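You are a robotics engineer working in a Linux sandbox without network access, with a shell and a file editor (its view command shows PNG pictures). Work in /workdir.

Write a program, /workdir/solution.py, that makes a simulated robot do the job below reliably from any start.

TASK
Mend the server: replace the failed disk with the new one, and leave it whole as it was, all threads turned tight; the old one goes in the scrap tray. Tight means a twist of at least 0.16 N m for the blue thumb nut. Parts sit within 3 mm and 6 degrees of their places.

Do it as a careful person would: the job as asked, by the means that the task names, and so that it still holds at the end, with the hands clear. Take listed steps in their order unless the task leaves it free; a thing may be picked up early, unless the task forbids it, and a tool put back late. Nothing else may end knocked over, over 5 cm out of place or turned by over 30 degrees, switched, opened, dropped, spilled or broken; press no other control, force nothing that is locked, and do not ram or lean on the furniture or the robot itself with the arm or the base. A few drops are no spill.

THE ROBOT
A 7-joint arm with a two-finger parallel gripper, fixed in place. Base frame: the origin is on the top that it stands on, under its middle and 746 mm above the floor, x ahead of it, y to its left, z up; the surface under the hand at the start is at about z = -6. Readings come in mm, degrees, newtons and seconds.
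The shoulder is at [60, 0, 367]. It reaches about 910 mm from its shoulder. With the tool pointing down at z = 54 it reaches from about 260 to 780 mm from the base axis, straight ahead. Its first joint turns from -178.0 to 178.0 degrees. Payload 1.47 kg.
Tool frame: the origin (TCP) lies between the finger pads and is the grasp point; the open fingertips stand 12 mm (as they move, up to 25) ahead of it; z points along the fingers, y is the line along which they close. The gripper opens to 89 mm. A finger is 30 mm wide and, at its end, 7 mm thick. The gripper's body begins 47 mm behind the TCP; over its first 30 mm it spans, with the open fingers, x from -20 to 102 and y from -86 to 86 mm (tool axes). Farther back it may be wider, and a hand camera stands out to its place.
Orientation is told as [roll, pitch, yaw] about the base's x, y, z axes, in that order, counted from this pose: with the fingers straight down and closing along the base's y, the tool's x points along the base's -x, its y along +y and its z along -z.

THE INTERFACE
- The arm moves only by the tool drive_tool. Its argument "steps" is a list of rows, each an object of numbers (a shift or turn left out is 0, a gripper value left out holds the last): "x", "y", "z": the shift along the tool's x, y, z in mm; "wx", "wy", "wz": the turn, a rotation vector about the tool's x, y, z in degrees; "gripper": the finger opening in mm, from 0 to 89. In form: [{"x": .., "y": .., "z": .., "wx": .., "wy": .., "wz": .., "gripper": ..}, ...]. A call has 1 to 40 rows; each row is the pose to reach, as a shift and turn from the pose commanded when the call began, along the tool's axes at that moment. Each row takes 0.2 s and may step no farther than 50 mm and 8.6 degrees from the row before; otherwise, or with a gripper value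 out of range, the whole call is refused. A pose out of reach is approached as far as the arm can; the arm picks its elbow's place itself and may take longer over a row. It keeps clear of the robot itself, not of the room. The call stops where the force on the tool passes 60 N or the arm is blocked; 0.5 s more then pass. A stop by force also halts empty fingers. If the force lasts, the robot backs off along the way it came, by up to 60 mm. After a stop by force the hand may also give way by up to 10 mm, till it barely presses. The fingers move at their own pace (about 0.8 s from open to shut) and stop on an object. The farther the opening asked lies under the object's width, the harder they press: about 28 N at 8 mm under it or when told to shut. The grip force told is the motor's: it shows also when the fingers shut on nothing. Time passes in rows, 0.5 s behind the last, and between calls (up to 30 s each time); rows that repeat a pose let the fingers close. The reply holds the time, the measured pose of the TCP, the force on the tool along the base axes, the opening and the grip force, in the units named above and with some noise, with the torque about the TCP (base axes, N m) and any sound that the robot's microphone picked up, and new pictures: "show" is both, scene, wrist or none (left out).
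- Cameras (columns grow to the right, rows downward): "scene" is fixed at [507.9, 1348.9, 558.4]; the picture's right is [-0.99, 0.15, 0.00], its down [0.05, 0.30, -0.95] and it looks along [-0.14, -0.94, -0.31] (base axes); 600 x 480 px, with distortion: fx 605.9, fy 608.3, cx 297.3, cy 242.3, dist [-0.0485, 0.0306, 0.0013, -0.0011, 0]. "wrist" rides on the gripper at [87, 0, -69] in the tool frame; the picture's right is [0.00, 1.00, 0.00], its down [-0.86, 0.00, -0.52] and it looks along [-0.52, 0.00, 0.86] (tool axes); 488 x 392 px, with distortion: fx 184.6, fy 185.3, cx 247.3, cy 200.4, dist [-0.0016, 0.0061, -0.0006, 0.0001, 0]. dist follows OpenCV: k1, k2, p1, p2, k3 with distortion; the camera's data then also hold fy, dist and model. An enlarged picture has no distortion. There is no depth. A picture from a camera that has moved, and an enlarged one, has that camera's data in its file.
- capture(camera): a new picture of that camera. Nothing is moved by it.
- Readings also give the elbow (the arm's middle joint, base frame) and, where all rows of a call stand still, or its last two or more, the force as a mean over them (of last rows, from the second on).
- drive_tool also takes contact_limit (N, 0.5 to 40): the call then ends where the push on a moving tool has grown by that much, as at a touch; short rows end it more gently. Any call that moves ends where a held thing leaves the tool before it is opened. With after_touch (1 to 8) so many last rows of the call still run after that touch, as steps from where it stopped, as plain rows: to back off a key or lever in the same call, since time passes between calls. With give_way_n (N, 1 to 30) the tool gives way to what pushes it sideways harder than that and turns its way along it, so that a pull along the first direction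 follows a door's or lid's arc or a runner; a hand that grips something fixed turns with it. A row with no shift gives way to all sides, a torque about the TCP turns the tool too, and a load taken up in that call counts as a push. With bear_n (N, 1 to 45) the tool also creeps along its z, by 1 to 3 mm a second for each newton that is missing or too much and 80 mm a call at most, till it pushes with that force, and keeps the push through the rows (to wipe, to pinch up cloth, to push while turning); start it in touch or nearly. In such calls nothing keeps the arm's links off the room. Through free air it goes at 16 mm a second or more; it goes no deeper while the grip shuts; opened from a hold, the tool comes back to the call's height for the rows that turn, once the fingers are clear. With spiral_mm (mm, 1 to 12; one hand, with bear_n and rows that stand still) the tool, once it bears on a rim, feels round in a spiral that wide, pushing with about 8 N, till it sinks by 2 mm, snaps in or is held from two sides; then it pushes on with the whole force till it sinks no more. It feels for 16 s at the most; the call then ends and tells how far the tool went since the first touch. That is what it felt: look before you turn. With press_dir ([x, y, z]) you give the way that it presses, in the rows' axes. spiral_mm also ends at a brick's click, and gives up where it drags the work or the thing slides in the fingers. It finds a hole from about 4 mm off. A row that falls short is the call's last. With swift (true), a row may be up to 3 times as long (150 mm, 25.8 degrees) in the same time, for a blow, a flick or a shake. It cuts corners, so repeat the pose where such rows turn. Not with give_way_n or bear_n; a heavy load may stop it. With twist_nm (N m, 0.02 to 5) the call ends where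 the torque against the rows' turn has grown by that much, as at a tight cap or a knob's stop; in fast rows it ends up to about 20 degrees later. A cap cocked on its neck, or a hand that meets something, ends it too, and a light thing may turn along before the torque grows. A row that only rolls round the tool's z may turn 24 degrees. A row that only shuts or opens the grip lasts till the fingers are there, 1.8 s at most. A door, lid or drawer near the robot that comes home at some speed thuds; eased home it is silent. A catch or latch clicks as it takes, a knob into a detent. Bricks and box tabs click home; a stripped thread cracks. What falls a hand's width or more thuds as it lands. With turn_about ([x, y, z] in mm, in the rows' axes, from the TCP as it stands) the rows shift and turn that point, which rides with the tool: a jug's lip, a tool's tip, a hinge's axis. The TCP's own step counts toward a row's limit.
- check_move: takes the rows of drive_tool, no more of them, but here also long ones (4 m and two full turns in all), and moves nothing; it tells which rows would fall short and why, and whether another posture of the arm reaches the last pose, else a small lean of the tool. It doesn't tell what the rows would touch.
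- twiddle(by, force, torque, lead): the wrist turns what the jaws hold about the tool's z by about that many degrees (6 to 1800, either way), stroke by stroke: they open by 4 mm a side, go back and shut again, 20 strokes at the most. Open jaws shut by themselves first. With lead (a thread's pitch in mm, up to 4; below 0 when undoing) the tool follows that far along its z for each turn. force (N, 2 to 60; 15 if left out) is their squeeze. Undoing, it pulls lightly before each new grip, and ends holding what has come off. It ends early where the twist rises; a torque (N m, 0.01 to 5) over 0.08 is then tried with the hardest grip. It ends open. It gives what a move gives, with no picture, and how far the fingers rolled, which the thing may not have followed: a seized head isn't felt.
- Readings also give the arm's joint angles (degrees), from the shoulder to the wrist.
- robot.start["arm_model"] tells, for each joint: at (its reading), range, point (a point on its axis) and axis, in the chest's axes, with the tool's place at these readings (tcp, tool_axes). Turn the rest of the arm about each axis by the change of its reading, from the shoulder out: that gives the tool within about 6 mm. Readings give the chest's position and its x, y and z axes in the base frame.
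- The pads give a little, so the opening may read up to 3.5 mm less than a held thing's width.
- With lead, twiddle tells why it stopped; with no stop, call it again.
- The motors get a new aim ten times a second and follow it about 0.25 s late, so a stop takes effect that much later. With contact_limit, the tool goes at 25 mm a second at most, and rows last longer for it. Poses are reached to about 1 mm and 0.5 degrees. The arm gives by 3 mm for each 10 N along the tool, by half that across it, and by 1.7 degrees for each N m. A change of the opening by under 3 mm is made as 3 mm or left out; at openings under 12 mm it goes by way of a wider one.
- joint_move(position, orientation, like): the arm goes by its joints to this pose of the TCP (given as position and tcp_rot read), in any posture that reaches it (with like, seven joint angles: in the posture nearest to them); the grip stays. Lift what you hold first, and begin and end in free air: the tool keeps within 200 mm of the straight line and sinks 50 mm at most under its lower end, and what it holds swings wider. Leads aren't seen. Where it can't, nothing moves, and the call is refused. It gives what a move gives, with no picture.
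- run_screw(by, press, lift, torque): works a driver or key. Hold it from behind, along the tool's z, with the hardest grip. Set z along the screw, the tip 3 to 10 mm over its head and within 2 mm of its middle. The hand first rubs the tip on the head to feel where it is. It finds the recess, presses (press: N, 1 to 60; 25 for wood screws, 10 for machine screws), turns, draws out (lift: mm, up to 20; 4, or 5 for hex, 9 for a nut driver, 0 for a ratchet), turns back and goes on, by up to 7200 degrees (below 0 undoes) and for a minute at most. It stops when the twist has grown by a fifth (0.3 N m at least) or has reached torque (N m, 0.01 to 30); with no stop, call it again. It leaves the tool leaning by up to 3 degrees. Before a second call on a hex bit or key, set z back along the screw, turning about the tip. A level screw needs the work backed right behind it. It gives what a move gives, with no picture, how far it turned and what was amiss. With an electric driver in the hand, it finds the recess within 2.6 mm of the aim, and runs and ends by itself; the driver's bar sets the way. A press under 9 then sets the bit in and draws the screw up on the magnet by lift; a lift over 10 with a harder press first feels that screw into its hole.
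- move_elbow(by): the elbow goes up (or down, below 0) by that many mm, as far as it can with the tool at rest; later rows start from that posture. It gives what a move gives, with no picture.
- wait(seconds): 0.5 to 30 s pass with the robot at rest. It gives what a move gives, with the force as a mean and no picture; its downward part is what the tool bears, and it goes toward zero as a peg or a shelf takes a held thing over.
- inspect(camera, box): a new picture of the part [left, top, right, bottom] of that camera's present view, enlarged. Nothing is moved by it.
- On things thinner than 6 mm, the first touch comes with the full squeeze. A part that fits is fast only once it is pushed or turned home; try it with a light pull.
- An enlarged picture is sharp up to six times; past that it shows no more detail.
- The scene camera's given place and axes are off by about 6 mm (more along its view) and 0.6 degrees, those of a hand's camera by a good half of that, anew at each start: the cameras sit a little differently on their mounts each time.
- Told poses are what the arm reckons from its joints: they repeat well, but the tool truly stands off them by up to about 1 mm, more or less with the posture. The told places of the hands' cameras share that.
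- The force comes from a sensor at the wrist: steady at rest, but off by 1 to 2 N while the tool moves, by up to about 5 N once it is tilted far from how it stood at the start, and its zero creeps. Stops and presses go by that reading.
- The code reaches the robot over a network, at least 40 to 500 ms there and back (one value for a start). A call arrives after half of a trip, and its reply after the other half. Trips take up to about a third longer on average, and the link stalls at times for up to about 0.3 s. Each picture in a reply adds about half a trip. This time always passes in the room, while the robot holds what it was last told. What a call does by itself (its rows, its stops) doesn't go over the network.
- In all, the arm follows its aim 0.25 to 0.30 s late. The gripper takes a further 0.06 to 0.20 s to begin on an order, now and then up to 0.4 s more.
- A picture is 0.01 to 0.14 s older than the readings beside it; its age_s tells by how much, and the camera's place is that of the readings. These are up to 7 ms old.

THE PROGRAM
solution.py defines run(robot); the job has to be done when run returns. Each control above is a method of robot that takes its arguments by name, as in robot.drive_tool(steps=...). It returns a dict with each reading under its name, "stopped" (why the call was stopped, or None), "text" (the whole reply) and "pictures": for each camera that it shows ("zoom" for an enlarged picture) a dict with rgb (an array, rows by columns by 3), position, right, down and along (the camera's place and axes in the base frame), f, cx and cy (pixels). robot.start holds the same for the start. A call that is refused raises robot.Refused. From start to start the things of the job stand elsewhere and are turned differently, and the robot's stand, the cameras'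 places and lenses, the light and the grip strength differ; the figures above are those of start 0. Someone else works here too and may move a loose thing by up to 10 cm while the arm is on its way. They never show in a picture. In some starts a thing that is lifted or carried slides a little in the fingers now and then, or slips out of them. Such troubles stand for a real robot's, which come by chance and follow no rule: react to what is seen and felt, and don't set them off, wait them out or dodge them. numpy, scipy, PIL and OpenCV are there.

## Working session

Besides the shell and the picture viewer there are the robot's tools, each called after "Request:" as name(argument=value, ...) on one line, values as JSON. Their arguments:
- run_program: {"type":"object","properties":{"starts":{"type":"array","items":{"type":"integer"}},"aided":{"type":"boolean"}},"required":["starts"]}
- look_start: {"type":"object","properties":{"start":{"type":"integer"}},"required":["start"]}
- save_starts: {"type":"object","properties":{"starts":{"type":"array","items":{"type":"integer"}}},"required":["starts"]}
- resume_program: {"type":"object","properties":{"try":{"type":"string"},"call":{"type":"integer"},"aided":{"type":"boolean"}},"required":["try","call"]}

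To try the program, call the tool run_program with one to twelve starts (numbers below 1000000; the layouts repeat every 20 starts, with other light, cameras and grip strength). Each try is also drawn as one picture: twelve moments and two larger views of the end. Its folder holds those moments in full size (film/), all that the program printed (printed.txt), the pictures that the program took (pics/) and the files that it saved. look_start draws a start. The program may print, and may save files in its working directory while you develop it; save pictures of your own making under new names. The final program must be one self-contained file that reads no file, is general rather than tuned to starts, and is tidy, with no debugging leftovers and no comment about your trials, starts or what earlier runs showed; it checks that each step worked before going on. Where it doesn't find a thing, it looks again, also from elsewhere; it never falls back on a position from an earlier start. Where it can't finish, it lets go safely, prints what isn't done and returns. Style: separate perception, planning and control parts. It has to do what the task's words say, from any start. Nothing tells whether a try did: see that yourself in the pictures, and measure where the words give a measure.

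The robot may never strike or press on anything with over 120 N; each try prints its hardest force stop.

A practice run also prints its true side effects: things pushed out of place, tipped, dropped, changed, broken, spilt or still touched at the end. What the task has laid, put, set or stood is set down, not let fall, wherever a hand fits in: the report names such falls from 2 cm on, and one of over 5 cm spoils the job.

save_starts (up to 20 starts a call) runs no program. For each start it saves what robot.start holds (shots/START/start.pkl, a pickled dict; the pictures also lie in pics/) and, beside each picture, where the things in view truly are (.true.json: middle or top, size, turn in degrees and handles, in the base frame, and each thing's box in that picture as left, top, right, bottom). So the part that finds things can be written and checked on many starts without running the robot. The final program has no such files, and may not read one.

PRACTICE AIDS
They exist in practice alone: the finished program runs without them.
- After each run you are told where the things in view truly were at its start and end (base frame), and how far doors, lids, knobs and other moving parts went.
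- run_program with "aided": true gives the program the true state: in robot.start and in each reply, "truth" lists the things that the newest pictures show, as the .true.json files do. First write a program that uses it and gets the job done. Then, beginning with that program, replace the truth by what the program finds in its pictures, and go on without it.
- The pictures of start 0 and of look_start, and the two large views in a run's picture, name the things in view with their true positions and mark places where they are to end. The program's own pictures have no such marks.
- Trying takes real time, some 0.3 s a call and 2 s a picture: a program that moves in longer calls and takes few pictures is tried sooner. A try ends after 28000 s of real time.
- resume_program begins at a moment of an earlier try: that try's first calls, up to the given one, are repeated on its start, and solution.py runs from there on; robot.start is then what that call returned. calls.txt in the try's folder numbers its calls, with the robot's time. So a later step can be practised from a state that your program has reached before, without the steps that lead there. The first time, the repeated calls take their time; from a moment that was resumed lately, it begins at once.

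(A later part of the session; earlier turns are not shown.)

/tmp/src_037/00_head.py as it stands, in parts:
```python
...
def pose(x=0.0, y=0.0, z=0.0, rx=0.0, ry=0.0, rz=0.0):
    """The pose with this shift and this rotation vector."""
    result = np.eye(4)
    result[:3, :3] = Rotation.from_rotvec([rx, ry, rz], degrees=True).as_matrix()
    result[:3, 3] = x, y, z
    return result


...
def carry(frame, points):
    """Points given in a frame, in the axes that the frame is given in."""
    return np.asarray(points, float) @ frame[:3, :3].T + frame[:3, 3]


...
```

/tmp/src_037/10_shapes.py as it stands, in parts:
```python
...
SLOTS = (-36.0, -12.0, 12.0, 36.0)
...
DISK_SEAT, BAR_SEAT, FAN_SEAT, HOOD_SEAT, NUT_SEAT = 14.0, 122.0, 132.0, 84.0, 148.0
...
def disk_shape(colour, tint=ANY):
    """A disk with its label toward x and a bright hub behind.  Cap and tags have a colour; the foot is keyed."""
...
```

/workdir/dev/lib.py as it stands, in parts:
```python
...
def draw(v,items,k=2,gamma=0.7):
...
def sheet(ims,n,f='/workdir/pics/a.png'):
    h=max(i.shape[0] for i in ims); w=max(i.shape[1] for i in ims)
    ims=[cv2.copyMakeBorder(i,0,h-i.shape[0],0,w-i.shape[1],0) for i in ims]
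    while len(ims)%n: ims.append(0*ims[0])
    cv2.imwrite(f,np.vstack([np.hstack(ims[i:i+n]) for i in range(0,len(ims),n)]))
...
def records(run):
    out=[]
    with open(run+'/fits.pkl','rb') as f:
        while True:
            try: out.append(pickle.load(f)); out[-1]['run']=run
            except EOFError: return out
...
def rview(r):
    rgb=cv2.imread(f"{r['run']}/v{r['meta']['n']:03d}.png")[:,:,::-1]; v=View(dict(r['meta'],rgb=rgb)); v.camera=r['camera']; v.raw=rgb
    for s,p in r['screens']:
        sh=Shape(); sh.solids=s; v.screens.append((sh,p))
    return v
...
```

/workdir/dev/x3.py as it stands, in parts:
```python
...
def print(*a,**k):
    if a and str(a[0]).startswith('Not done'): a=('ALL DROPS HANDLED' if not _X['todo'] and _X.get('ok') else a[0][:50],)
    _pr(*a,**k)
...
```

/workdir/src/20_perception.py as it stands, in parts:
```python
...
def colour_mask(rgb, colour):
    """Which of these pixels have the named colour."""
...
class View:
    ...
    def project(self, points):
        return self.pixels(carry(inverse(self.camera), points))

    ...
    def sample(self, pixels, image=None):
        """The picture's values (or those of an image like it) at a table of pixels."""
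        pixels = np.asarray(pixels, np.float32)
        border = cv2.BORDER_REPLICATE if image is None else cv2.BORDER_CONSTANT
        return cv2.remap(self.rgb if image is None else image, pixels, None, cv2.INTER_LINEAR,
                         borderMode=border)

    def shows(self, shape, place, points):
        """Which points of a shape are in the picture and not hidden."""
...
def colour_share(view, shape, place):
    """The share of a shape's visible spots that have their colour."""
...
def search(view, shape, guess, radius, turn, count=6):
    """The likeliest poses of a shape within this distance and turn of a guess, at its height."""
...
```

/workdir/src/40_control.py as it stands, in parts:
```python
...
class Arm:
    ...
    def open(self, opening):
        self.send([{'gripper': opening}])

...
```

```bash
cd /workdir; sed -n 400,760p src/50_job.py
```

```text
        for _ in range(5):
            if self.held is not part:
                self.reach_for(part)
                self.grasp(part)
            if self.grip.plain:
                return
            self.park()
        raise Trouble(f'the {part.name} cannot be turned upright')

    def tool_for(self, place):
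        """The tool's pose that brings the held part to a place."""
        return place @ inverse(self.hold)

    def height_over(self, place):
        """How far the held part is over a place."""
        return (self.arm.tool @ self.hold - place)[2, 3]

    def let_go(self):
        """Open the fingers and draw them back, clear of the part."""
        arm, part, self.held = self.arm, self.held, None
        part.place = arm.tool @ self.hold
        arm.open(self.grip.opening)
        arm.feel(arm.aim @ pose(z=-STAND_OFF / 2), 8)
        arm.move(raised(arm.aim @ pose(z=-STAND_OFF / 2), 10))

    def free_spot(self, *spared):
        others = [(thing.shape.hull(), thing.place) for thing in self.things() if thing is not self.held]
        obstacles = [*others, *self.fixtures, *self.no_parking, *spared]
        return parking_place(self.held, self.grip, heading(self.server.place), self.mat.place, obstacles)

    def park(self, *spared):
        """Set the held part down on a free spot, as nearly upright as its grip allows."""
        arm, part, spot = self.arm, self.held, self.free_spot(*spared)
        self.travel(self.overhead(self.tool_for(spot)))
        blocked = arm.feel(self.tool_for(raised(spot, 45)), 8)
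        if not blocked:
            self.check_hold()
        if blocked or arm.feel(self.tool_for(raised(spot, 5)), 5):
            self.no_parking.append((part.shape.hull(), spot))
            raise Trouble(f'something is in the way of the {part.name}')
        if not arm.feel(self.tool_for(raised(spot, -10)), 4, step=1.5):
            raise Trouble(f'the {part.name} did not meet the mat')
        self.let_go()
        part.place = spot
        if not self.sight(part):
            self.find(part)

    def put_away(self):
        """Set the held part down by touch alone: a disk where it came from, else on a free spot."""
        tool = self.tool_for(self.origin if self.held in self.disks else self.free_spot())
        self.travel(self.overhead(tool))
        self.arm.feel(raised(tool, -10), 4, step=3)
        self.let_go()

    def lower_into(self, seat, rest=0.0):
        """Lower the held part onto its studs or into its slot, till it rests this far over its seat."""
        part, arm = self.held, self.arm
        seat = seat @ pose(rz=-heading(self.grip.tool))
        clear = self.level() + STUD_TOP + 15 - seat[2, 3]
        self.travel(self.tool_for(seat @ pose(z=clear)))
        self.check_hold()
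        arm.move(self.tool_for(seat @ pose(z=clear - 8)))
        for x, y in [(0, 0)] * 3 + [(1.3, 0), (-1.3, 0), (0, 1.3), (0, -1.3)]:
            if arm.feel(self.tool_for(seat @ pose(x, y, part.entry + 4)), 6):
                raise Trouble(f'the {part.name} met something over its seat')
            arm.trim()
            if self.sink(seat @ pose(x, y), max(part.entry - 5, rest + 2), step=1.2) \
                    and self.sink(seat, rest + 6, step=3) and self.sink(seat, rest + 2.5, step=1.5, beyond=8):
                if self.height_over(seat) < rest - 4:
                    raise Trouble(f'the {part.name} did not meet its seat')
                return
            arm.feel(arm.aim @ pose(z=self.height_over(seat) - part.entry - 8), 8)
            self.check_hold()
        raise Trouble(f'the {part.name} does not go down to its seat')

    def sink(self, seat, height, step, beyond=0.0):
        """Lower the held part to a height over a seat, and wiggle it past what catches it.  True
        if it got there.  It may go on beyond that height until it touches."""
        for _ in range(3):
            target = self.tool_for(seat @ pose(z=height - beyond))
            if self.height_over(seat) < height or not self.arm.feel(target, 5, step):
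                return True
            caught = self.height_over(seat)
            if caught >= height:
                self.arm.wiggle(1.5, 4)
            if self.height_over(seat) > caught - 1.5:
                break
        return self.height_over(seat) < height

    def check_seated(self, part):
        """See that a part sits in its place."""
        if part is not self.hood:
            self.find(self.server)
        part.mounted = self.sight_mounted(part) and self.is_seated(part)
        if not part.mounted:
            raise Trouble(f'the {part.name} does not sit in its place')

    def take_off(self, part):
        if self.held or part.lost or self.over_server(part):
            self.pick_up(part)
            self.park()

    def put_back(self, part):
        if not part.mounted:
            self.find(self.server)
            self.pick_up(part)
            self.lower_into(self.seat_of(part))
            self.let_go()
        self.check_seated(part)

    # ---- The thumb nuts ----

    def roll_back(self, nut, grip, angle):
        """Let go of a nut, roll back above the hood's handle, and come down to a new grip."""
        arm = self.arm
        rise = max(0.0, 38 - offset(self.seat_of(nut), arm.aim)[2])
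        rows = [{'gripper': self.grip.opening}, {'z': -rise}] + arm.roll_rows(angle, 24, depth=-rise)
        x, y, z = offset(arm.aim, grip)[:3].tolist()
        arm.send(rows + [{'x': x, 'y': y, 'z': -rise, 'wz': angle}, {'x': x, 'y': y, 'z': z, 'wz': angle}])
        arm.aim = grip
        arm.trim(0.7)

    def turns_undone(self, nut):
        return offset(self.seat_of(nut), nut.place)[2] / PITCH

    def undo(self, nut):
        """Take a nut off its stud and set it aside."""
        if nut.mounted:
            self.run_up(nut)
            self.grasp(nut)
        self.take_off(nut)

    def run_up(self, nut):
        """Turn a nut, stroke by stroke, until it follows a light pull."""
        arm = self.arm
        first, last = stroke_ends(self.seat_of(nut), self.server.place)
        stroke = (last - first) / 360
        self.reach_for(nut, first)
        turns = self.turns_undone(nut)
        seat = nut.place @ pose(z=-PITCH * turns)
        while turns < 2 * THREAD_TURNS:
            arm.send([{'gripper': self.grip.width - 12}] + arm.roll_rows(first - last, 24, -PITCH * stroke))
            arm.check_width(self.grip.width)
            turns += stroke
            nut.place = seat @ pose(z=PITCH * min(turns, THREAD_TURNS), rz=last - first)
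            if turns > THREAD_TURNS + 0.2 and not arm.feel(arm.aim @ pose(z=-4), 3.5, step=0.5):
                nut.place = nut.place @ pose(z=4)
                return
            self.roll_back(nut, tool_over(nut.place, self.grip.tool[2, 3], first), last - first)
        raise Trouble(f'the {nut.name} does not come off')

    def find_stud(self, nut):
        """The nut's seat, measured on its stud."""
        self.find(self.server)
        shape, seat = stud_shape(), self.seat_of(nut)
        foot = seat @ pose(z=-NUT_SEAT)
        self.travel(tool_over(seat, 70, outward(seat)) @ pose(-25))
        view = self.view_of(shape, [foot], 12)
        view.screens = []
        fit = locate(view, shape, foot, (2, 2, 0.05, 0.01, 0.01, 0.01), 3)
        if fit.support < 0.55:
            raise Trouble(f'the stud of the {nut.name} cannot be made out')
        return fit.pose @ pose(z=NUT_SEAT, rz=outward(seat) - heading(fit.pose))

    def screw_on(self, nut):
        if not nut.mounted:
            seat = self.find_stud(nut)
            self.pick_up(nut)
            self.lower_into(seat, rest=4.5)
            self.let_go()
            self.check_seated(nut)
        tight = self.run_down(nut)
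        self.arm.open(self.grip.opening)
        self.check_seated(nut)
        if self.turns_undone(nut) > 2:
            self.undo(nut)
            raise Trouble(f'the {nut.name} did not go down its thread')
        if not tight:
            raise Trouble(f'the {nut.name} does not get tight')

    def run_down(self, nut):
        """Turn a nut down, stroke by stroke.  True once it is tight."""
        arm = self.arm
        first, last = stroke_ends(self.seat_of(nut), self.server.place)
        self.reach_for(nut, last)
        turns = self.turns_undone(nut)
        seat = nut.place @ pose(z=-PITCH * turns)
        snug = turns < 1
        while turns > -THREAD_TURNS / 2:
            if not snug:
                arm.shut(self.grip.width)
                snug = arm.send(arm.roll_rows(last - first, 12, PITCH * (last - first) / 360), twist_nm=0.18)
            elif self.tighten():
                return True
            else:
                snug = False
            turned = wrap(last - heading(arm.aim) - 120) + 120
            turns -= turned / 360
            self.roll_back(nut, tool_over(seat, self.grip.tool[2, 3] + PITCH * max(turns, 0), last), -turned)
        return False

    def tighten(self):
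        """Turn a snug nut on in small steps.  True once it has taken ample twist three times, or
        steadily more than is needed while the pads slip on it."""
        arm, idle, twists = self.arm, [], []
        for _ in range(3):
            arm.rest(0.5)
            idle.append(arm.twist())
        arm.shut(self.grip.width)
        for _ in range(14):
            arm.send([{'wz': 6}])
            twists.append(arm.twist() - np.mean(idle))
            if sum(twist >= AMPLE for twist in twists) == 3:
                return True
        return np.median(twists[-7:]) >= 1.3 * TIGHT

    # ---- The disks ----

    def find_failed_disk(self):
        self.find(self.server)
        slots = failed_slots(self.view_of(self.server.shape, [self.server.place], 5), self.server.place)
        if len(slots) != 1:
            raise Trouble(f'{len(slots)} disks are marked as failed')
        self.old.seat = self.new.seat = self.good.pop(SLOTS.index(slots[0])).seat
        self.old.mounted = True
        self.note(self.server, self.server.place)

    def is_scrapped(self):
        """Look whether the failed disk lies in the tray."""
        self.find(self.tray)
        return not (self.held or self.old.mounted) and self.sight(
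            self.old, lying_disk(self.tray.place @ pose(z=3.5, rz=90)), LOOSE, 20, 20)

    def scrap(self):
        """Pull the failed disk and lay it flat in the tray."""
        arm = self.arm
        if self.is_scrapped():
            return
        if self.old.mounted:                 # the new disk will have to face the same way
            self.reach_for(self.old)
            self.new.grips = disk_grips(plain=[round(heading(self.grip.tool)) % 360])
            self.grasp(self.old)
        self.pick_up(self.old)
        for last_tilt, side in product((8, 20, 30), (-1, 1) if np.hypot(*self.tray.place[:2, 3]) > 500 else (1, -1)):
            path = tipping_path(self.tray.place, self.hold, side, last_tilt)
            if arm.reaches(raised(path[0], 190), path[0], path[len(path) // 2], path[-1]):
                break
        else:
            raise Trouble('the scrap tray is out of reach')
        self.travel(raised(path[0], 120))
        self.check_hold()
        if not self.sight(self.tray):
            raise Trouble('the scrap tray has been moved')
        path = tipping_path(self.tray.place, self.hold, side, last_tilt)
        arm.move(raised(path[0], 60), step=20)
        if arm.feel(raised(path[0], 6), 5) or not arm.feel(raised(path[0], -10), 2.5, step=1.5):
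            raise Trouble("the failed disk did not meet the tray's floor")
        if arm.follow(path[3:], contact_limit=18):
            raise Trouble('the failed disk does not lie back')
        self.held = self.in_work = None
        arm.open(76)
        arm.feel(raised(arm.aim, 40), 6)
        self.old.place = lying_disk(self.tray.place @ pose(z=3.5, rz=90))[0]
        if not self.is_scrapped():
            print('The failed disk was laid in the tray, but cannot be made out there.')

    def fit_new_disk(self):
        self.find(self.server)
        self.pick_up(self.new)
        self.arm.sound = ''
        self.lower_into(self.seat_of(self.new), rest=1)
        self.let_go()
        self.check_seated(self.new)
        if 'snap' not in self.arm.sound:
            self.press_home(self.new)
        if 'snap' not in self.arm.sound:
            self.new.mounted = False
            raise Trouble('the new disk does not snap home')

    def press_home(self, disk):
        """Press on a disk's cap with the shut fingers."""
        arm, tool = self.arm, tool_over(upright(disk.place), DISK_HEIGHT + fingertip(0), outward(disk.place))
        self.travel(raised(tool, STAND_OFF + 10), opening=1)
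        arm.trim()
        if arm.feel(raised(tool, 5), 5) or not arm.feel(raised(tool, -8), 4, step=1.5):
            raise Trouble(f'the fingers did not meet the cap of the {disk.name}')
        arm.press(46)
        arm.feel(raised(tool, STAND_OFF), 10)

    # ---- The whole job ----

    def recover(self):
        """After a trouble, get the hand into free air and the part in work to where it is safe."""
        arm, part = self.arm, self.in_work
        arm.rest(1)
        if self.held and not arm.holds(self.grip.width):
            self.held, place = None, arm.tool @ self.hold
            part.place, part.lost = self.origin, False
            if self.over_server(part) or np.hypot(*(place - self.origin)[:2, 3]) > 10:
                part.place, part.lost = place, True
        if not self.held:
            arm.open(min(arm.opening + 8, 89))
            self.goes_well(arm.feel, arm.aim @ pose(z=-30), 10)
        elif not self.goes_well(self.lift) and self.held:
            self.put_away()
        if part and not part.mounted:
            self.retrieve(part)

    def retrieve(self, part):
        """Take up a part that has got away, and set it down upright; a disk stays in the hand."""
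        if not self.held:
            self.find(part)
            part.mounted = self.is_seated(part)
        if not (part.mounted and part in self.nuts):
            self.pick_up(part)
            if part not in self.disks:
                self.park()

    def attempt(self, step, *arguments):
        """Do a step, and try again after a trouble.  True once it is done."""
        self.in_work = None
        for _ in range(5):
            self.goes_well(self.straighten)
            if self.goes_well(step, *arguments):
                return True
            any(self.goes_well(self.recover) for _ in range(2))
        return False

    def goes_well(self, step, *arguments):
        try:
            step(*arguments)
        except (Trouble, self.robot.Refused) as trouble:
            print(f'Trouble: {trouble}.')
            return False
        return True

    def withdraw(self):
        """Set down what is still in the hand, and lift the hand clear."""
        if self.held:
            self.put_away()
        self.arm.move(drawn_in(raised(self.overhead(self.arm.aim), 50)))

    def steps(self):
        return ([('find the server', self.find_server), ('look over the bench', self.survey)]
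                + [(f'undo the {nut.name}', self.undo, nut) for nut in self.nuts]
                + [(f'take off the {part.name}', self.take_off, part) for part in self.covers]
                + [('find the failed disk', self.find_failed_disk), ('scrap the failed disk', self.scrap),
                   ('fit the new disk', self.fit_new_disk)]
                + [(f'put back the {part.name}', self.put_back, part) for part in self.covers[::-1]]
                + [(f'tighten the {nut.name}', self.screw_on, nut) for nut in self.nuts[::-1]])


def run(robot):
    job = Job(robot)
    steps = job.steps()
    while steps and job.attempt(*steps[0][1:]):
        steps.pop(0)
    job.goes_well(job.withdraw)
    print('Not done: ' + '; '.join(step[0] for step in steps) + '.' if steps else 'The server is mended.')
```

```bash
cd /workdir; cat dev/lib.py dev/debug.py dev/f.sh dev/lg.sh; sed -n 250,275p runs/040_start78/log.txt | cut -c1-220
```

```text
import glob,pickle,sys,time
for _f in sorted(glob.glob('/workdir/src/[0-3]*.py')): exec(compile(open(_f).read(),_f,'exec'))
np.set_printoptions(suppress=True,precision=2,linewidth=170)
def load(f,mount=np.eye(4)):
    d=pickle.load(open(f,'rb')); T=np.eye(4); T[:3,:3]=d['R']; T[:3,3]=d['p']
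    v=View(d['pic'],mount,[(hand_shape(d['grip']),T)]); v.tool=T; v.raw=d['pic']['rgb']; v.truth=d.get('truth'); return v
def draw(v,items,k=2,gamma=0.7):
    im=(255*(v.raw[:,:,::-1]/255.)**gamma).astype('u1'); im=cv2.resize(im,None,fx=k,fy=k,interpolation=cv2.INTER_CUBIC)
    for shape,place in items:
        e=v.visible_edges(shape,place)
        if not len(e): continue
        px,n,s=v.trace(e,place); m=match_edges(v,e,place,0.6); err=misfit(v,m,inverse(v.camera)@place)
        for p,q,w,r in zip(px,n,m.weights,err):
            t=q[::-1]*(1,-1)*1.5; a=((p-t+.5)*k-.5)*16; b=((p+t+.5)*k-.5)*16
            cv2.line(im,tuple(a.astype(int)),tuple(b.astype(int)),(0,255,0) if w>0 and abs(r)<.45 else (0,0,255),1,cv2.LINE_AA,4)
    return im
def sheet(ims,n,f='/workdir/pics/a.png'):
    h=max(i.shape[0] for i in ims); w=max(i.shape[1] for i in ims)
    ims=[cv2.copyMakeBorder(i,0,h-i.shape[0],0,w-i.shape[1],0) for i in ims]
    while len(ims)%n: ims.append(0*ims[0])
    cv2.imwrite(f,np.vstack([np.hstack(ims[i:i+n]) for i in range(0,len(ims),n)]))
_add=Shape.add
def _add2(self,points,along,inward,change):
    self.groups=getattr(self,'groups',[])+[(len(self.edges),len(self.edges)+len(points))]; _add(self,points,along,inward,change)
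Shape.add=_add2
def groups(v,shape,place,reach=1.0):
    for a,b in shape.groups:
        e=shape.edges[a:b].copy(); mid=e[:,:3].mean(0); r=np.linalg.norm(e[0,:3]-mid)
        if not e[:,6:9].any():
            lo,hi=shape.bounds(); e[:,6:9]=unit(((lo+hi)/2-e[:,:3])*(1,1,0))
        e=e[v.shows(shape,place,e[:,:3])]
        if len(e)<3: continue
        m=match_edges(v,e,place,reach); err=misfit(v,m,inverse(v.camera)@place); ok=m.weights>0
        print('     ',mid.round(1),'r%.1f'%r,len(e),'found %.2f'%ok.mean(),'outward %.2f +- %.2f'%(np.median(err[ok]),err[ok].std()) if ok.any() else '')
def records(run):
    out=[]
    with open(run+'/fits.pkl','rb') as f:
        while True:
            try: out.append(pickle.load(f)); out[-1]['run']=run
            except EOFError: return out
SH={'server':case_shape,'mat':mat_shape,'scrap tray':tray_shape,'hood':hood_shape,'fan deck':fan_shape,'clamp bar':bar_shape,'failed disk':failed_disk_shape,'new disk':lambda:disk_shape('deep green',(0,1,0)),'good disk':lambda:disk_shape('grey'),'stud':stud_shape,'first thumb nut':nut_shape,'second thumb nut':nut_shape}
def rview(r):
    rgb=cv2.imread(f"{r['run']}/v{r['meta']['n']:03d}.png")[:,:,::-1]; v=View(dict(r['meta'],rgb=rgb)); v.camera=r['camera']; v.raw=rgb
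    for s,p in r['screens']:
        sh=Shape(); sh.solids=s; v.screens.append((sh,p))
    return v
def label(im,t): cv2.putText(im,t,(4,18),0,0.6,(0,0,0),3,cv2.LINE_AA); cv2.putText(im,t,(4,18),0,0.6,(0,255,255),1,cv2.LINE_AA); return im


# ---------------------------------------------------------------- dev only
import pickle as _pk, time as _tm, traceback as _tb
np.set_printoptions(suppress=True, precision=2, linewidth=200)
_G = dict(job=None, n=0, depth=0, rec=[])
def _log(*a):
    j=_G['job']; t=j.arm.reply['time_s'] if j else 0
    with open('log.txt','a') as f: print(f'{t:7.1f}',*a,file=f)
def _rel(p):
    j=_G['job']; c=j.server.place if j and j.server.place is not None else np.eye(4)
    q=inverse(c)@p; return np.r_[q[:3,3].round(1),wrap(heading(q)).round(1),lean(q).round(1)]
def _wrap(cls,name,after=None,before=None):
    f=getattr(cls,name)
    def g(self,*a,**k):
        if before: before(self,*a,**k)
        try: r=f(self,*a,**k)
        except Exception as e:
            if after: after(self,repr(e),*a,**k)
            raise
        if after: after(self,r,*a,**k)
        return r
    setattr(cls,name,g)
def _sent(s,r,rows,**k):
    q=s.reply; _log('    send',len(rows),{a:round(float(b),1) for a,b in rows[-1].items() if abs(b)>.3},k or '','->',_rel(s.tool),'F',q['force'],'Tz',q['torque'][2],'g',q['grip_width'],'j',*[round(a) for a in q['joint angles']],(q['stopped'] or '').replace('stopped in row','STOP').replace('the force on the tool changed by as much as was asked','touch').replace('the torque grew by the amount asked','twist').split(';')[0][:70],q.get('heard',''))
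_wrap(Arm,'send',_sent)
_wrap(Arm,'wiggle',lambda s,r,*a:(_sent(s,r,[{'WIGGLE':1}]),_log('   ',r or '',s.reply['text'].split('chest axes')[-1][60:300].replace('\n','|'))))
_wrap(Arm,'untwist',lambda s,r,*a:_sent(s,r,[{'UNTWIST':1}]))
_wrap(Job,'__init__',lambda s,r,*a:_G.update(job=s))
for _n in [n for n in vars(Job) if not n.startswith('_') and n not in('things','level','seat_of','note_server','view_of','camera_for','ceiling','tool_for','steps','attempt','travel','roll_back','vantage_points','landmark','parts','holds','blocks','goes_well','note','ground','over_server','is_seated','height_over','turns_undone','resting_places','sight','sink','straighten','sight_mounted','obstacles','looks_of','look_down_on','haunts','overhead','stays','free_spot','choose_grip','gets_to')]:
    _wrap(Job,_n,lambda s,r,*a,_n=_n,**k:_log(' !!',_n,r) if isinstance(r,str) else None,lambda s,*a,_n=_n,**k:_log(' >',_n,*[x.name for x in a if isinstance(x,Thing)]))
def _gd(g): return f"w{g.width} {'plain' if g.plain else 'OTHER'} at {g.tool[:3,3].round()} z {g.tool[:3,2].round(2)} x {g.tool[:3,0].round(2)}"
_wrap(Job,'choose_grip',lambda s,r,p,*a:_log('  GRIP',p.name,r if not isinstance(r,Grip) else _gd(r),_rel(p.place)))
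_wrap(Job,'free_spot',lambda s,r,*a:_log('  SPOT',s.held.name,r if isinstance(r,str) else _rel(r)))
def _reach(self,*stops):
    t=self.robot.check_move(steps=self.rows(self.route(stops,200))); _log('check',t['text'][:200].replace('\n','|')); return 'every row is in reach' in t['text']
_reach0=Arm.reaches; Arm.reaches=_reach
def _enl(self,camera,box):
    r=self.robot.inspect(camera=camera,box=[int(e) for e in box]); p=r['pictures']['zoom']; _G['n']+=1; _G['truth']=r.get('truth')
    cv2.imwrite(f"v{_G['n']:03d}.png",p['rgb'][:,:,::-1]); p=dict(p); p['n']=_G['n']; return p
Cameras.enlarge=_enl
def _vi(s,r,picture,*a,**k): s.meta={a:b for a,b in picture.items() if a!='rgb'}
_wrap(View,'__init__',_vi)
def _name(shape):
    j=_G['job']
    for t in [j.server,j.mat,j.tray,j.hood,j.fan,j.bar,j.old,j.new]+j.nuts+j.good:
        if t.shape is shape: return t.name
    return 'hood' if shape.aliases else 'stud'
def _fitlog(fn):
    f=globals()[fn]
    def g(view,*a,**k):
        _G['depth']+=1; t=_tm.time()
        try: r=f(view,*a,**k)
        finally: _G['depth']-=1
        if fn=='locate_anywhere':
            nm=_name(a[0]); _log('   ',fn,f"v{view[0].meta['n']:03d}",nm,'sup %.2f'%r.support,'at',_rel(r.pose@pose(*a[0].middle())),'%.1fs'%(_tm.time()-t))
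            with open('hunts.pkl','ab') as o: _pk.dump(dict(name=nm,scatter=_G['scatter'],pose=r.pose,support=r.support,truth=_G.get('truth'),server=_G['job'].server.place,places={t.name:t.place for t in _G['job'].things()+[_G['job'].mat]},
                views=[dict(meta=v.meta,camera=v.camera,screens=[(s.solids,p) for s,p in v.screens if s is not a[0]]) for v in view]),o)
        elif not _G['depth']:
            nm=_name(a[0]) if isinstance(a[0],Shape) else 'hood'; rest=a[1:] if isinstance(a[0],Shape) else a
            _log('   ',fn,f"v{view.meta['n']:03d}",nm,'sup %.2f'%r.support,'at',_rel(r.pose),'d',offset(rest[0][0] if isinstance(rest[0],list) else rest[0],r.pose),'%.1fs'%(_tm.time()-t))
            rec=dict(fn=fn,meta=view.meta,camera=view.camera,name=nm,args=rest,kw=k,pose=r.pose,support=r.support,server=_G['job'].server.place,held=getattr(_G['job'].held,'name',None),truth=_G.get('truth'),
                screens=[(s.solids,p) for s,p in view.screens if s is not a[0]])
            with open('fits.pkl','ab') as o: _pk.dump(rec,o)
        return r
    globals()[fn]=g
for _n in ('locate','locate_hood','locate_held','locate_among','locate_anywhere'):
    if _n in globals(): _fitlog(_n)
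_sc=scatter
def scatter(shape,*a,**k):
    _G['scatter']=(a,k); return _sc(shape,*a,**k)
_cal=calibrate
def calibrate(*a):
    r=_cal(*a); _log('calibrate',offset(np.eye(4),r[0]),offset(np.eye(4),upright(r[1])),lean(r[1]),r[2]); return r
_run=run
def run(robot):
    try: _run(robot)
    except Exception: _log(_tb.format_exc()); print(_tb.format_exc()[-600:])
    _log('end'); print('t',_G['job'].arm.reply['time_s'])
#!/bin/bash
# f.sh RUN LINES : compact moves with joints
sed -n "$2p" /workdir/runs/$1/log.txt | grep -v " > \|check every" | uniq -f3 | sed 's/{[^}]*}//g; s/F \[.*\] Tz [^ ]*//; s/\.[0-9]*//g; s/ d \[.*//; s/  */ /g' | cut -c1-130; echo
#!/bin/bash
# lg.sh run_start from to [all]: condensed log
f=/workdir/runs/$1/log.txt
if [ -n "$4" ]; then sed -n "$2,$3p" $f; else awk -v a=$2 -v b=$3 'NR>=a&&NR<=b{print NR, $0}' $f | grep -E "locate|GRIP|SPOT|STOP|WIGGLE|!!|short|thud" | awk '/!!/{if(p)next;p=1;print;next}{p=0;print}'; fi | sed -E "s/ +/ /g; s/\[ /[/g; s/locate_//; s/ d \[.*\]//; s/([0-9])\.[0-9]?( |\]|,)/\1\2/g; s/'//g; s/contact_limit/cl/; s/ Tz \S+//" | cut -c1-190
  396.0     send 1 {'gripper': 36.0}  -> [-143.2 -109.6   25.3    0.1  179.8] F [-0.5, -0.3, 0.2] Tz 0.0 g 36.0 j -87 27 -3 145 10 8 -54  
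  397.8     send 5 {'z': -25.0} {'contact_limit': 8} -> [-142.8 -109.6   50.2    0.1  179.8] F [-0.7, 0.0, 0.1] Tz 0.0 g 36.0 j -85 22 -5 146 9 12 -53  
  399.2     send 3 {'z': -35.0}  -> [-143.2 -109.8   85.4    0.1  179.8] F [-0.7, -0.1, 0.0] Tz 0.0 g 36.0 j -83 14 -7 147 6 18 -51  
  399.2     locate_among v042 clamp bar sup 0.92 at [-143.  -109.6    0.2    0.     0.2] d [-0.85  0.25 -0.57  0.   -0.12  0.04] 0.6s
  399.2  > find_failed_disk
  399.2  > find server
  402.0     send 6 {'z': -127.7}  -> [-143.1 -109.9  212.7   -0.   179.8] F [-0.5, 0.0, 0.0] Tz -0.01 g 36.0 j -80 -7 -11 144 -2 43 -45  
  404.1     send 6 {'x': 143.1, 'y': -110.5, 'z': -30.5}  -> [  0.9   0.2 244.   -0.  179.9] F [-0.7, -0.1, 0.1] Tz 0.0 g 36.0 j -67 0 0 130 0 50 -22  
  404.1     locate_among v043 server sup 0.92 at [-0.3  0.   0.  -0.   0. ] d [-0.25  0.03  0.   -0.01 -0.02 -0.01] 1.0s
  404.1  !! find_failed_disk Trouble('2 disks are marked as failed')
  404.1  > recover
  408.5     send 1 {'gripper': 44.0}  -> [  0.6   0.1 243.9  -0.  179.9] F [-0.7, 0.1, 0.0] Tz 0.0 g 44.0 j -67 0 0 131 0 49 -22  
  410.5     send 6 {'z': -30.0} {'contact_limit': 10} -> [  0.7  -0.  274.3  -0.  179.9] F [-0.6, 0.1, -0.1] Tz -0.01 g 44.0 j -67 -3 0 128 0 54 -22  
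  410.5  > find_failed_disk
  410.5  > find server
  411.9     send 3 {'z': 30.0}  -> [  0.6   0.  243.9  -0.  179.8] F [-0.6, -0.1, 0.1] Tz 0.01 g 44.0 j -66 0 -1 130 0 50 -22  
  411.9     locate_among v045 server sup 0.90 at [-0.  0. -0.  0.  0.] d [-0.04  0.04 -0.04 -0.01 -0.    0.01] 0.6s
  411.9  !! find_failed_disk Trouble('2 disks are marked as failed')
  411.9  > recover
  416.1     send 1 {'gripper': 52.0}  -> [  0.4   0.  243.6  -0.  179.9] F [-0.5, -0.3, 0.4] Tz 0.0 g 52.0 j -66 0 -1 131 0 49 -22  
  418.3     send 7 {'z': -30.0} {'contact_limit': 10} -> [  0.3  -0.  274.1  -0.1 179.9] F [-0.4, 0.0, -0.1] Tz 0.0 g 52.0 j -66 -3 -1 128 0 54 -22  
  418.3  > find_failed_disk
  418.3  > find server
  419.8     send 3 {'z': 30.0}  -> [  0.5  -0.2 244.   -0.  179.8] F [-0.5, -0.3, 0.0] Tz 0.0 g 52.0 j -66 0 -1 130 0 50 -22  
  419.8     locate_among v047 server sup 0.91 at [ 0.1 -0.1 -0.1  0.   0. ] d [ 0.13 -0.05 -0.08 -0.01 -0.04  0.01] 0.4s
  419.8  !! find_failed_disk Trouble('2 disks are marked as failed')
```

```bash
cd /workdir; cat > dev/t29.py <<'E'
exec(open('/workdir/dev/lib.py').read())
import re,os
def cases():
    for run in sorted(glob.glob('/workdir/runs/0[2-9]*_start*')):
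        if not os.path.exists(run+'/fits.pkl') or not os.path.exists(run+'/log.txt'): continue
        L=open(run+'/log.txt').read().split('\n')
        ks=[i for i,l in enumerate(L) if '> find_failed_disk' in l]
        if not ks: continue
        n=None
        for l in L[ks[0]:]:
            m=re.search(r'v(\d+) server sup',l)
            if m: n=int(m.group(1)); break
        rs=[r for r in records(run) if r['meta']['n']==n]
        if rs: yield run,rs[-1]
if __name__=='__main__':
    ims=[]
    for run,r in cases():
        v=rview(r); srv=r['pose']
        sh=[colour_share(v,disk_shape('red'),srv@pose(x,0,DISK_SEAT)) for x in SLOTS]
        s=sorted(sh)
        if s[-2]>0.15 or s[-1]<0.8: print(run[-12:],np.array(sh))
        if run.endswith(('040_start78','040_start83')):
            im=draw(v,[],k=2)
            for x in SLOTS:
                d=disk_shape('red'); pl=srv@pose(x,0,DISK_SEAT)
                for c,p in d.spots:
                    p=p[v.shows(d,pl,p)]
                    if not len(p): continue
                    px=v.project(carry(pl,p)); hit=colour_mask(v.sample(px[None]),c)[0]
                    for q,h in zip(px,hit): cv2.circle(im,tuple((q*2+.5).astype(int)),2,(0,255,255) if h else (255,0,0),-1)
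            ims.append(im)
    sheet(ims,2)
E
python3 dev/t29.py
```

```text
/021_start17 [0.5 1.  0.  0. ]
s/021_start5 [0.17 1.   0.   0.  ]
/022_start26 [0.67 1.   0.   0.  ]
s/023_start0 [0.17 1.   0.   0.  ]
/023_start10 [0.17 1.   0.   0.  ]
s/023_start2 [0.42 1.   0.   0.  ]
s/023_start5 [0.17 1.   0.   0.  ]
s/025_start0 [0.25 1.   0.   0.  ]
s/025_start2 [0.33 1.   0.   0.  ]
s/026_start5 [0.33 1.   0.   0.  ]
/027_start17 [0.5 1.  0.  0. ]
/028_start31 [0.17 1.   0.   0.  ]
/034_start49 [0.25 1.   0.   0.  ]
/035_start31 [0.25 1.   0.   0.  ]
/035_start60 [0.33 1.   0.   0.  ]
/037_start65 [0.25 1.   0.   0.  ]
/037_start72 [0.33 1.   0.   0.  ]
/040_start76 [0.17 1.   0.   0.  ]
/040_start78 [0.67 1.   0.   0.  ]
/040_start83 [0.67 1.   0.   0.  ]
```

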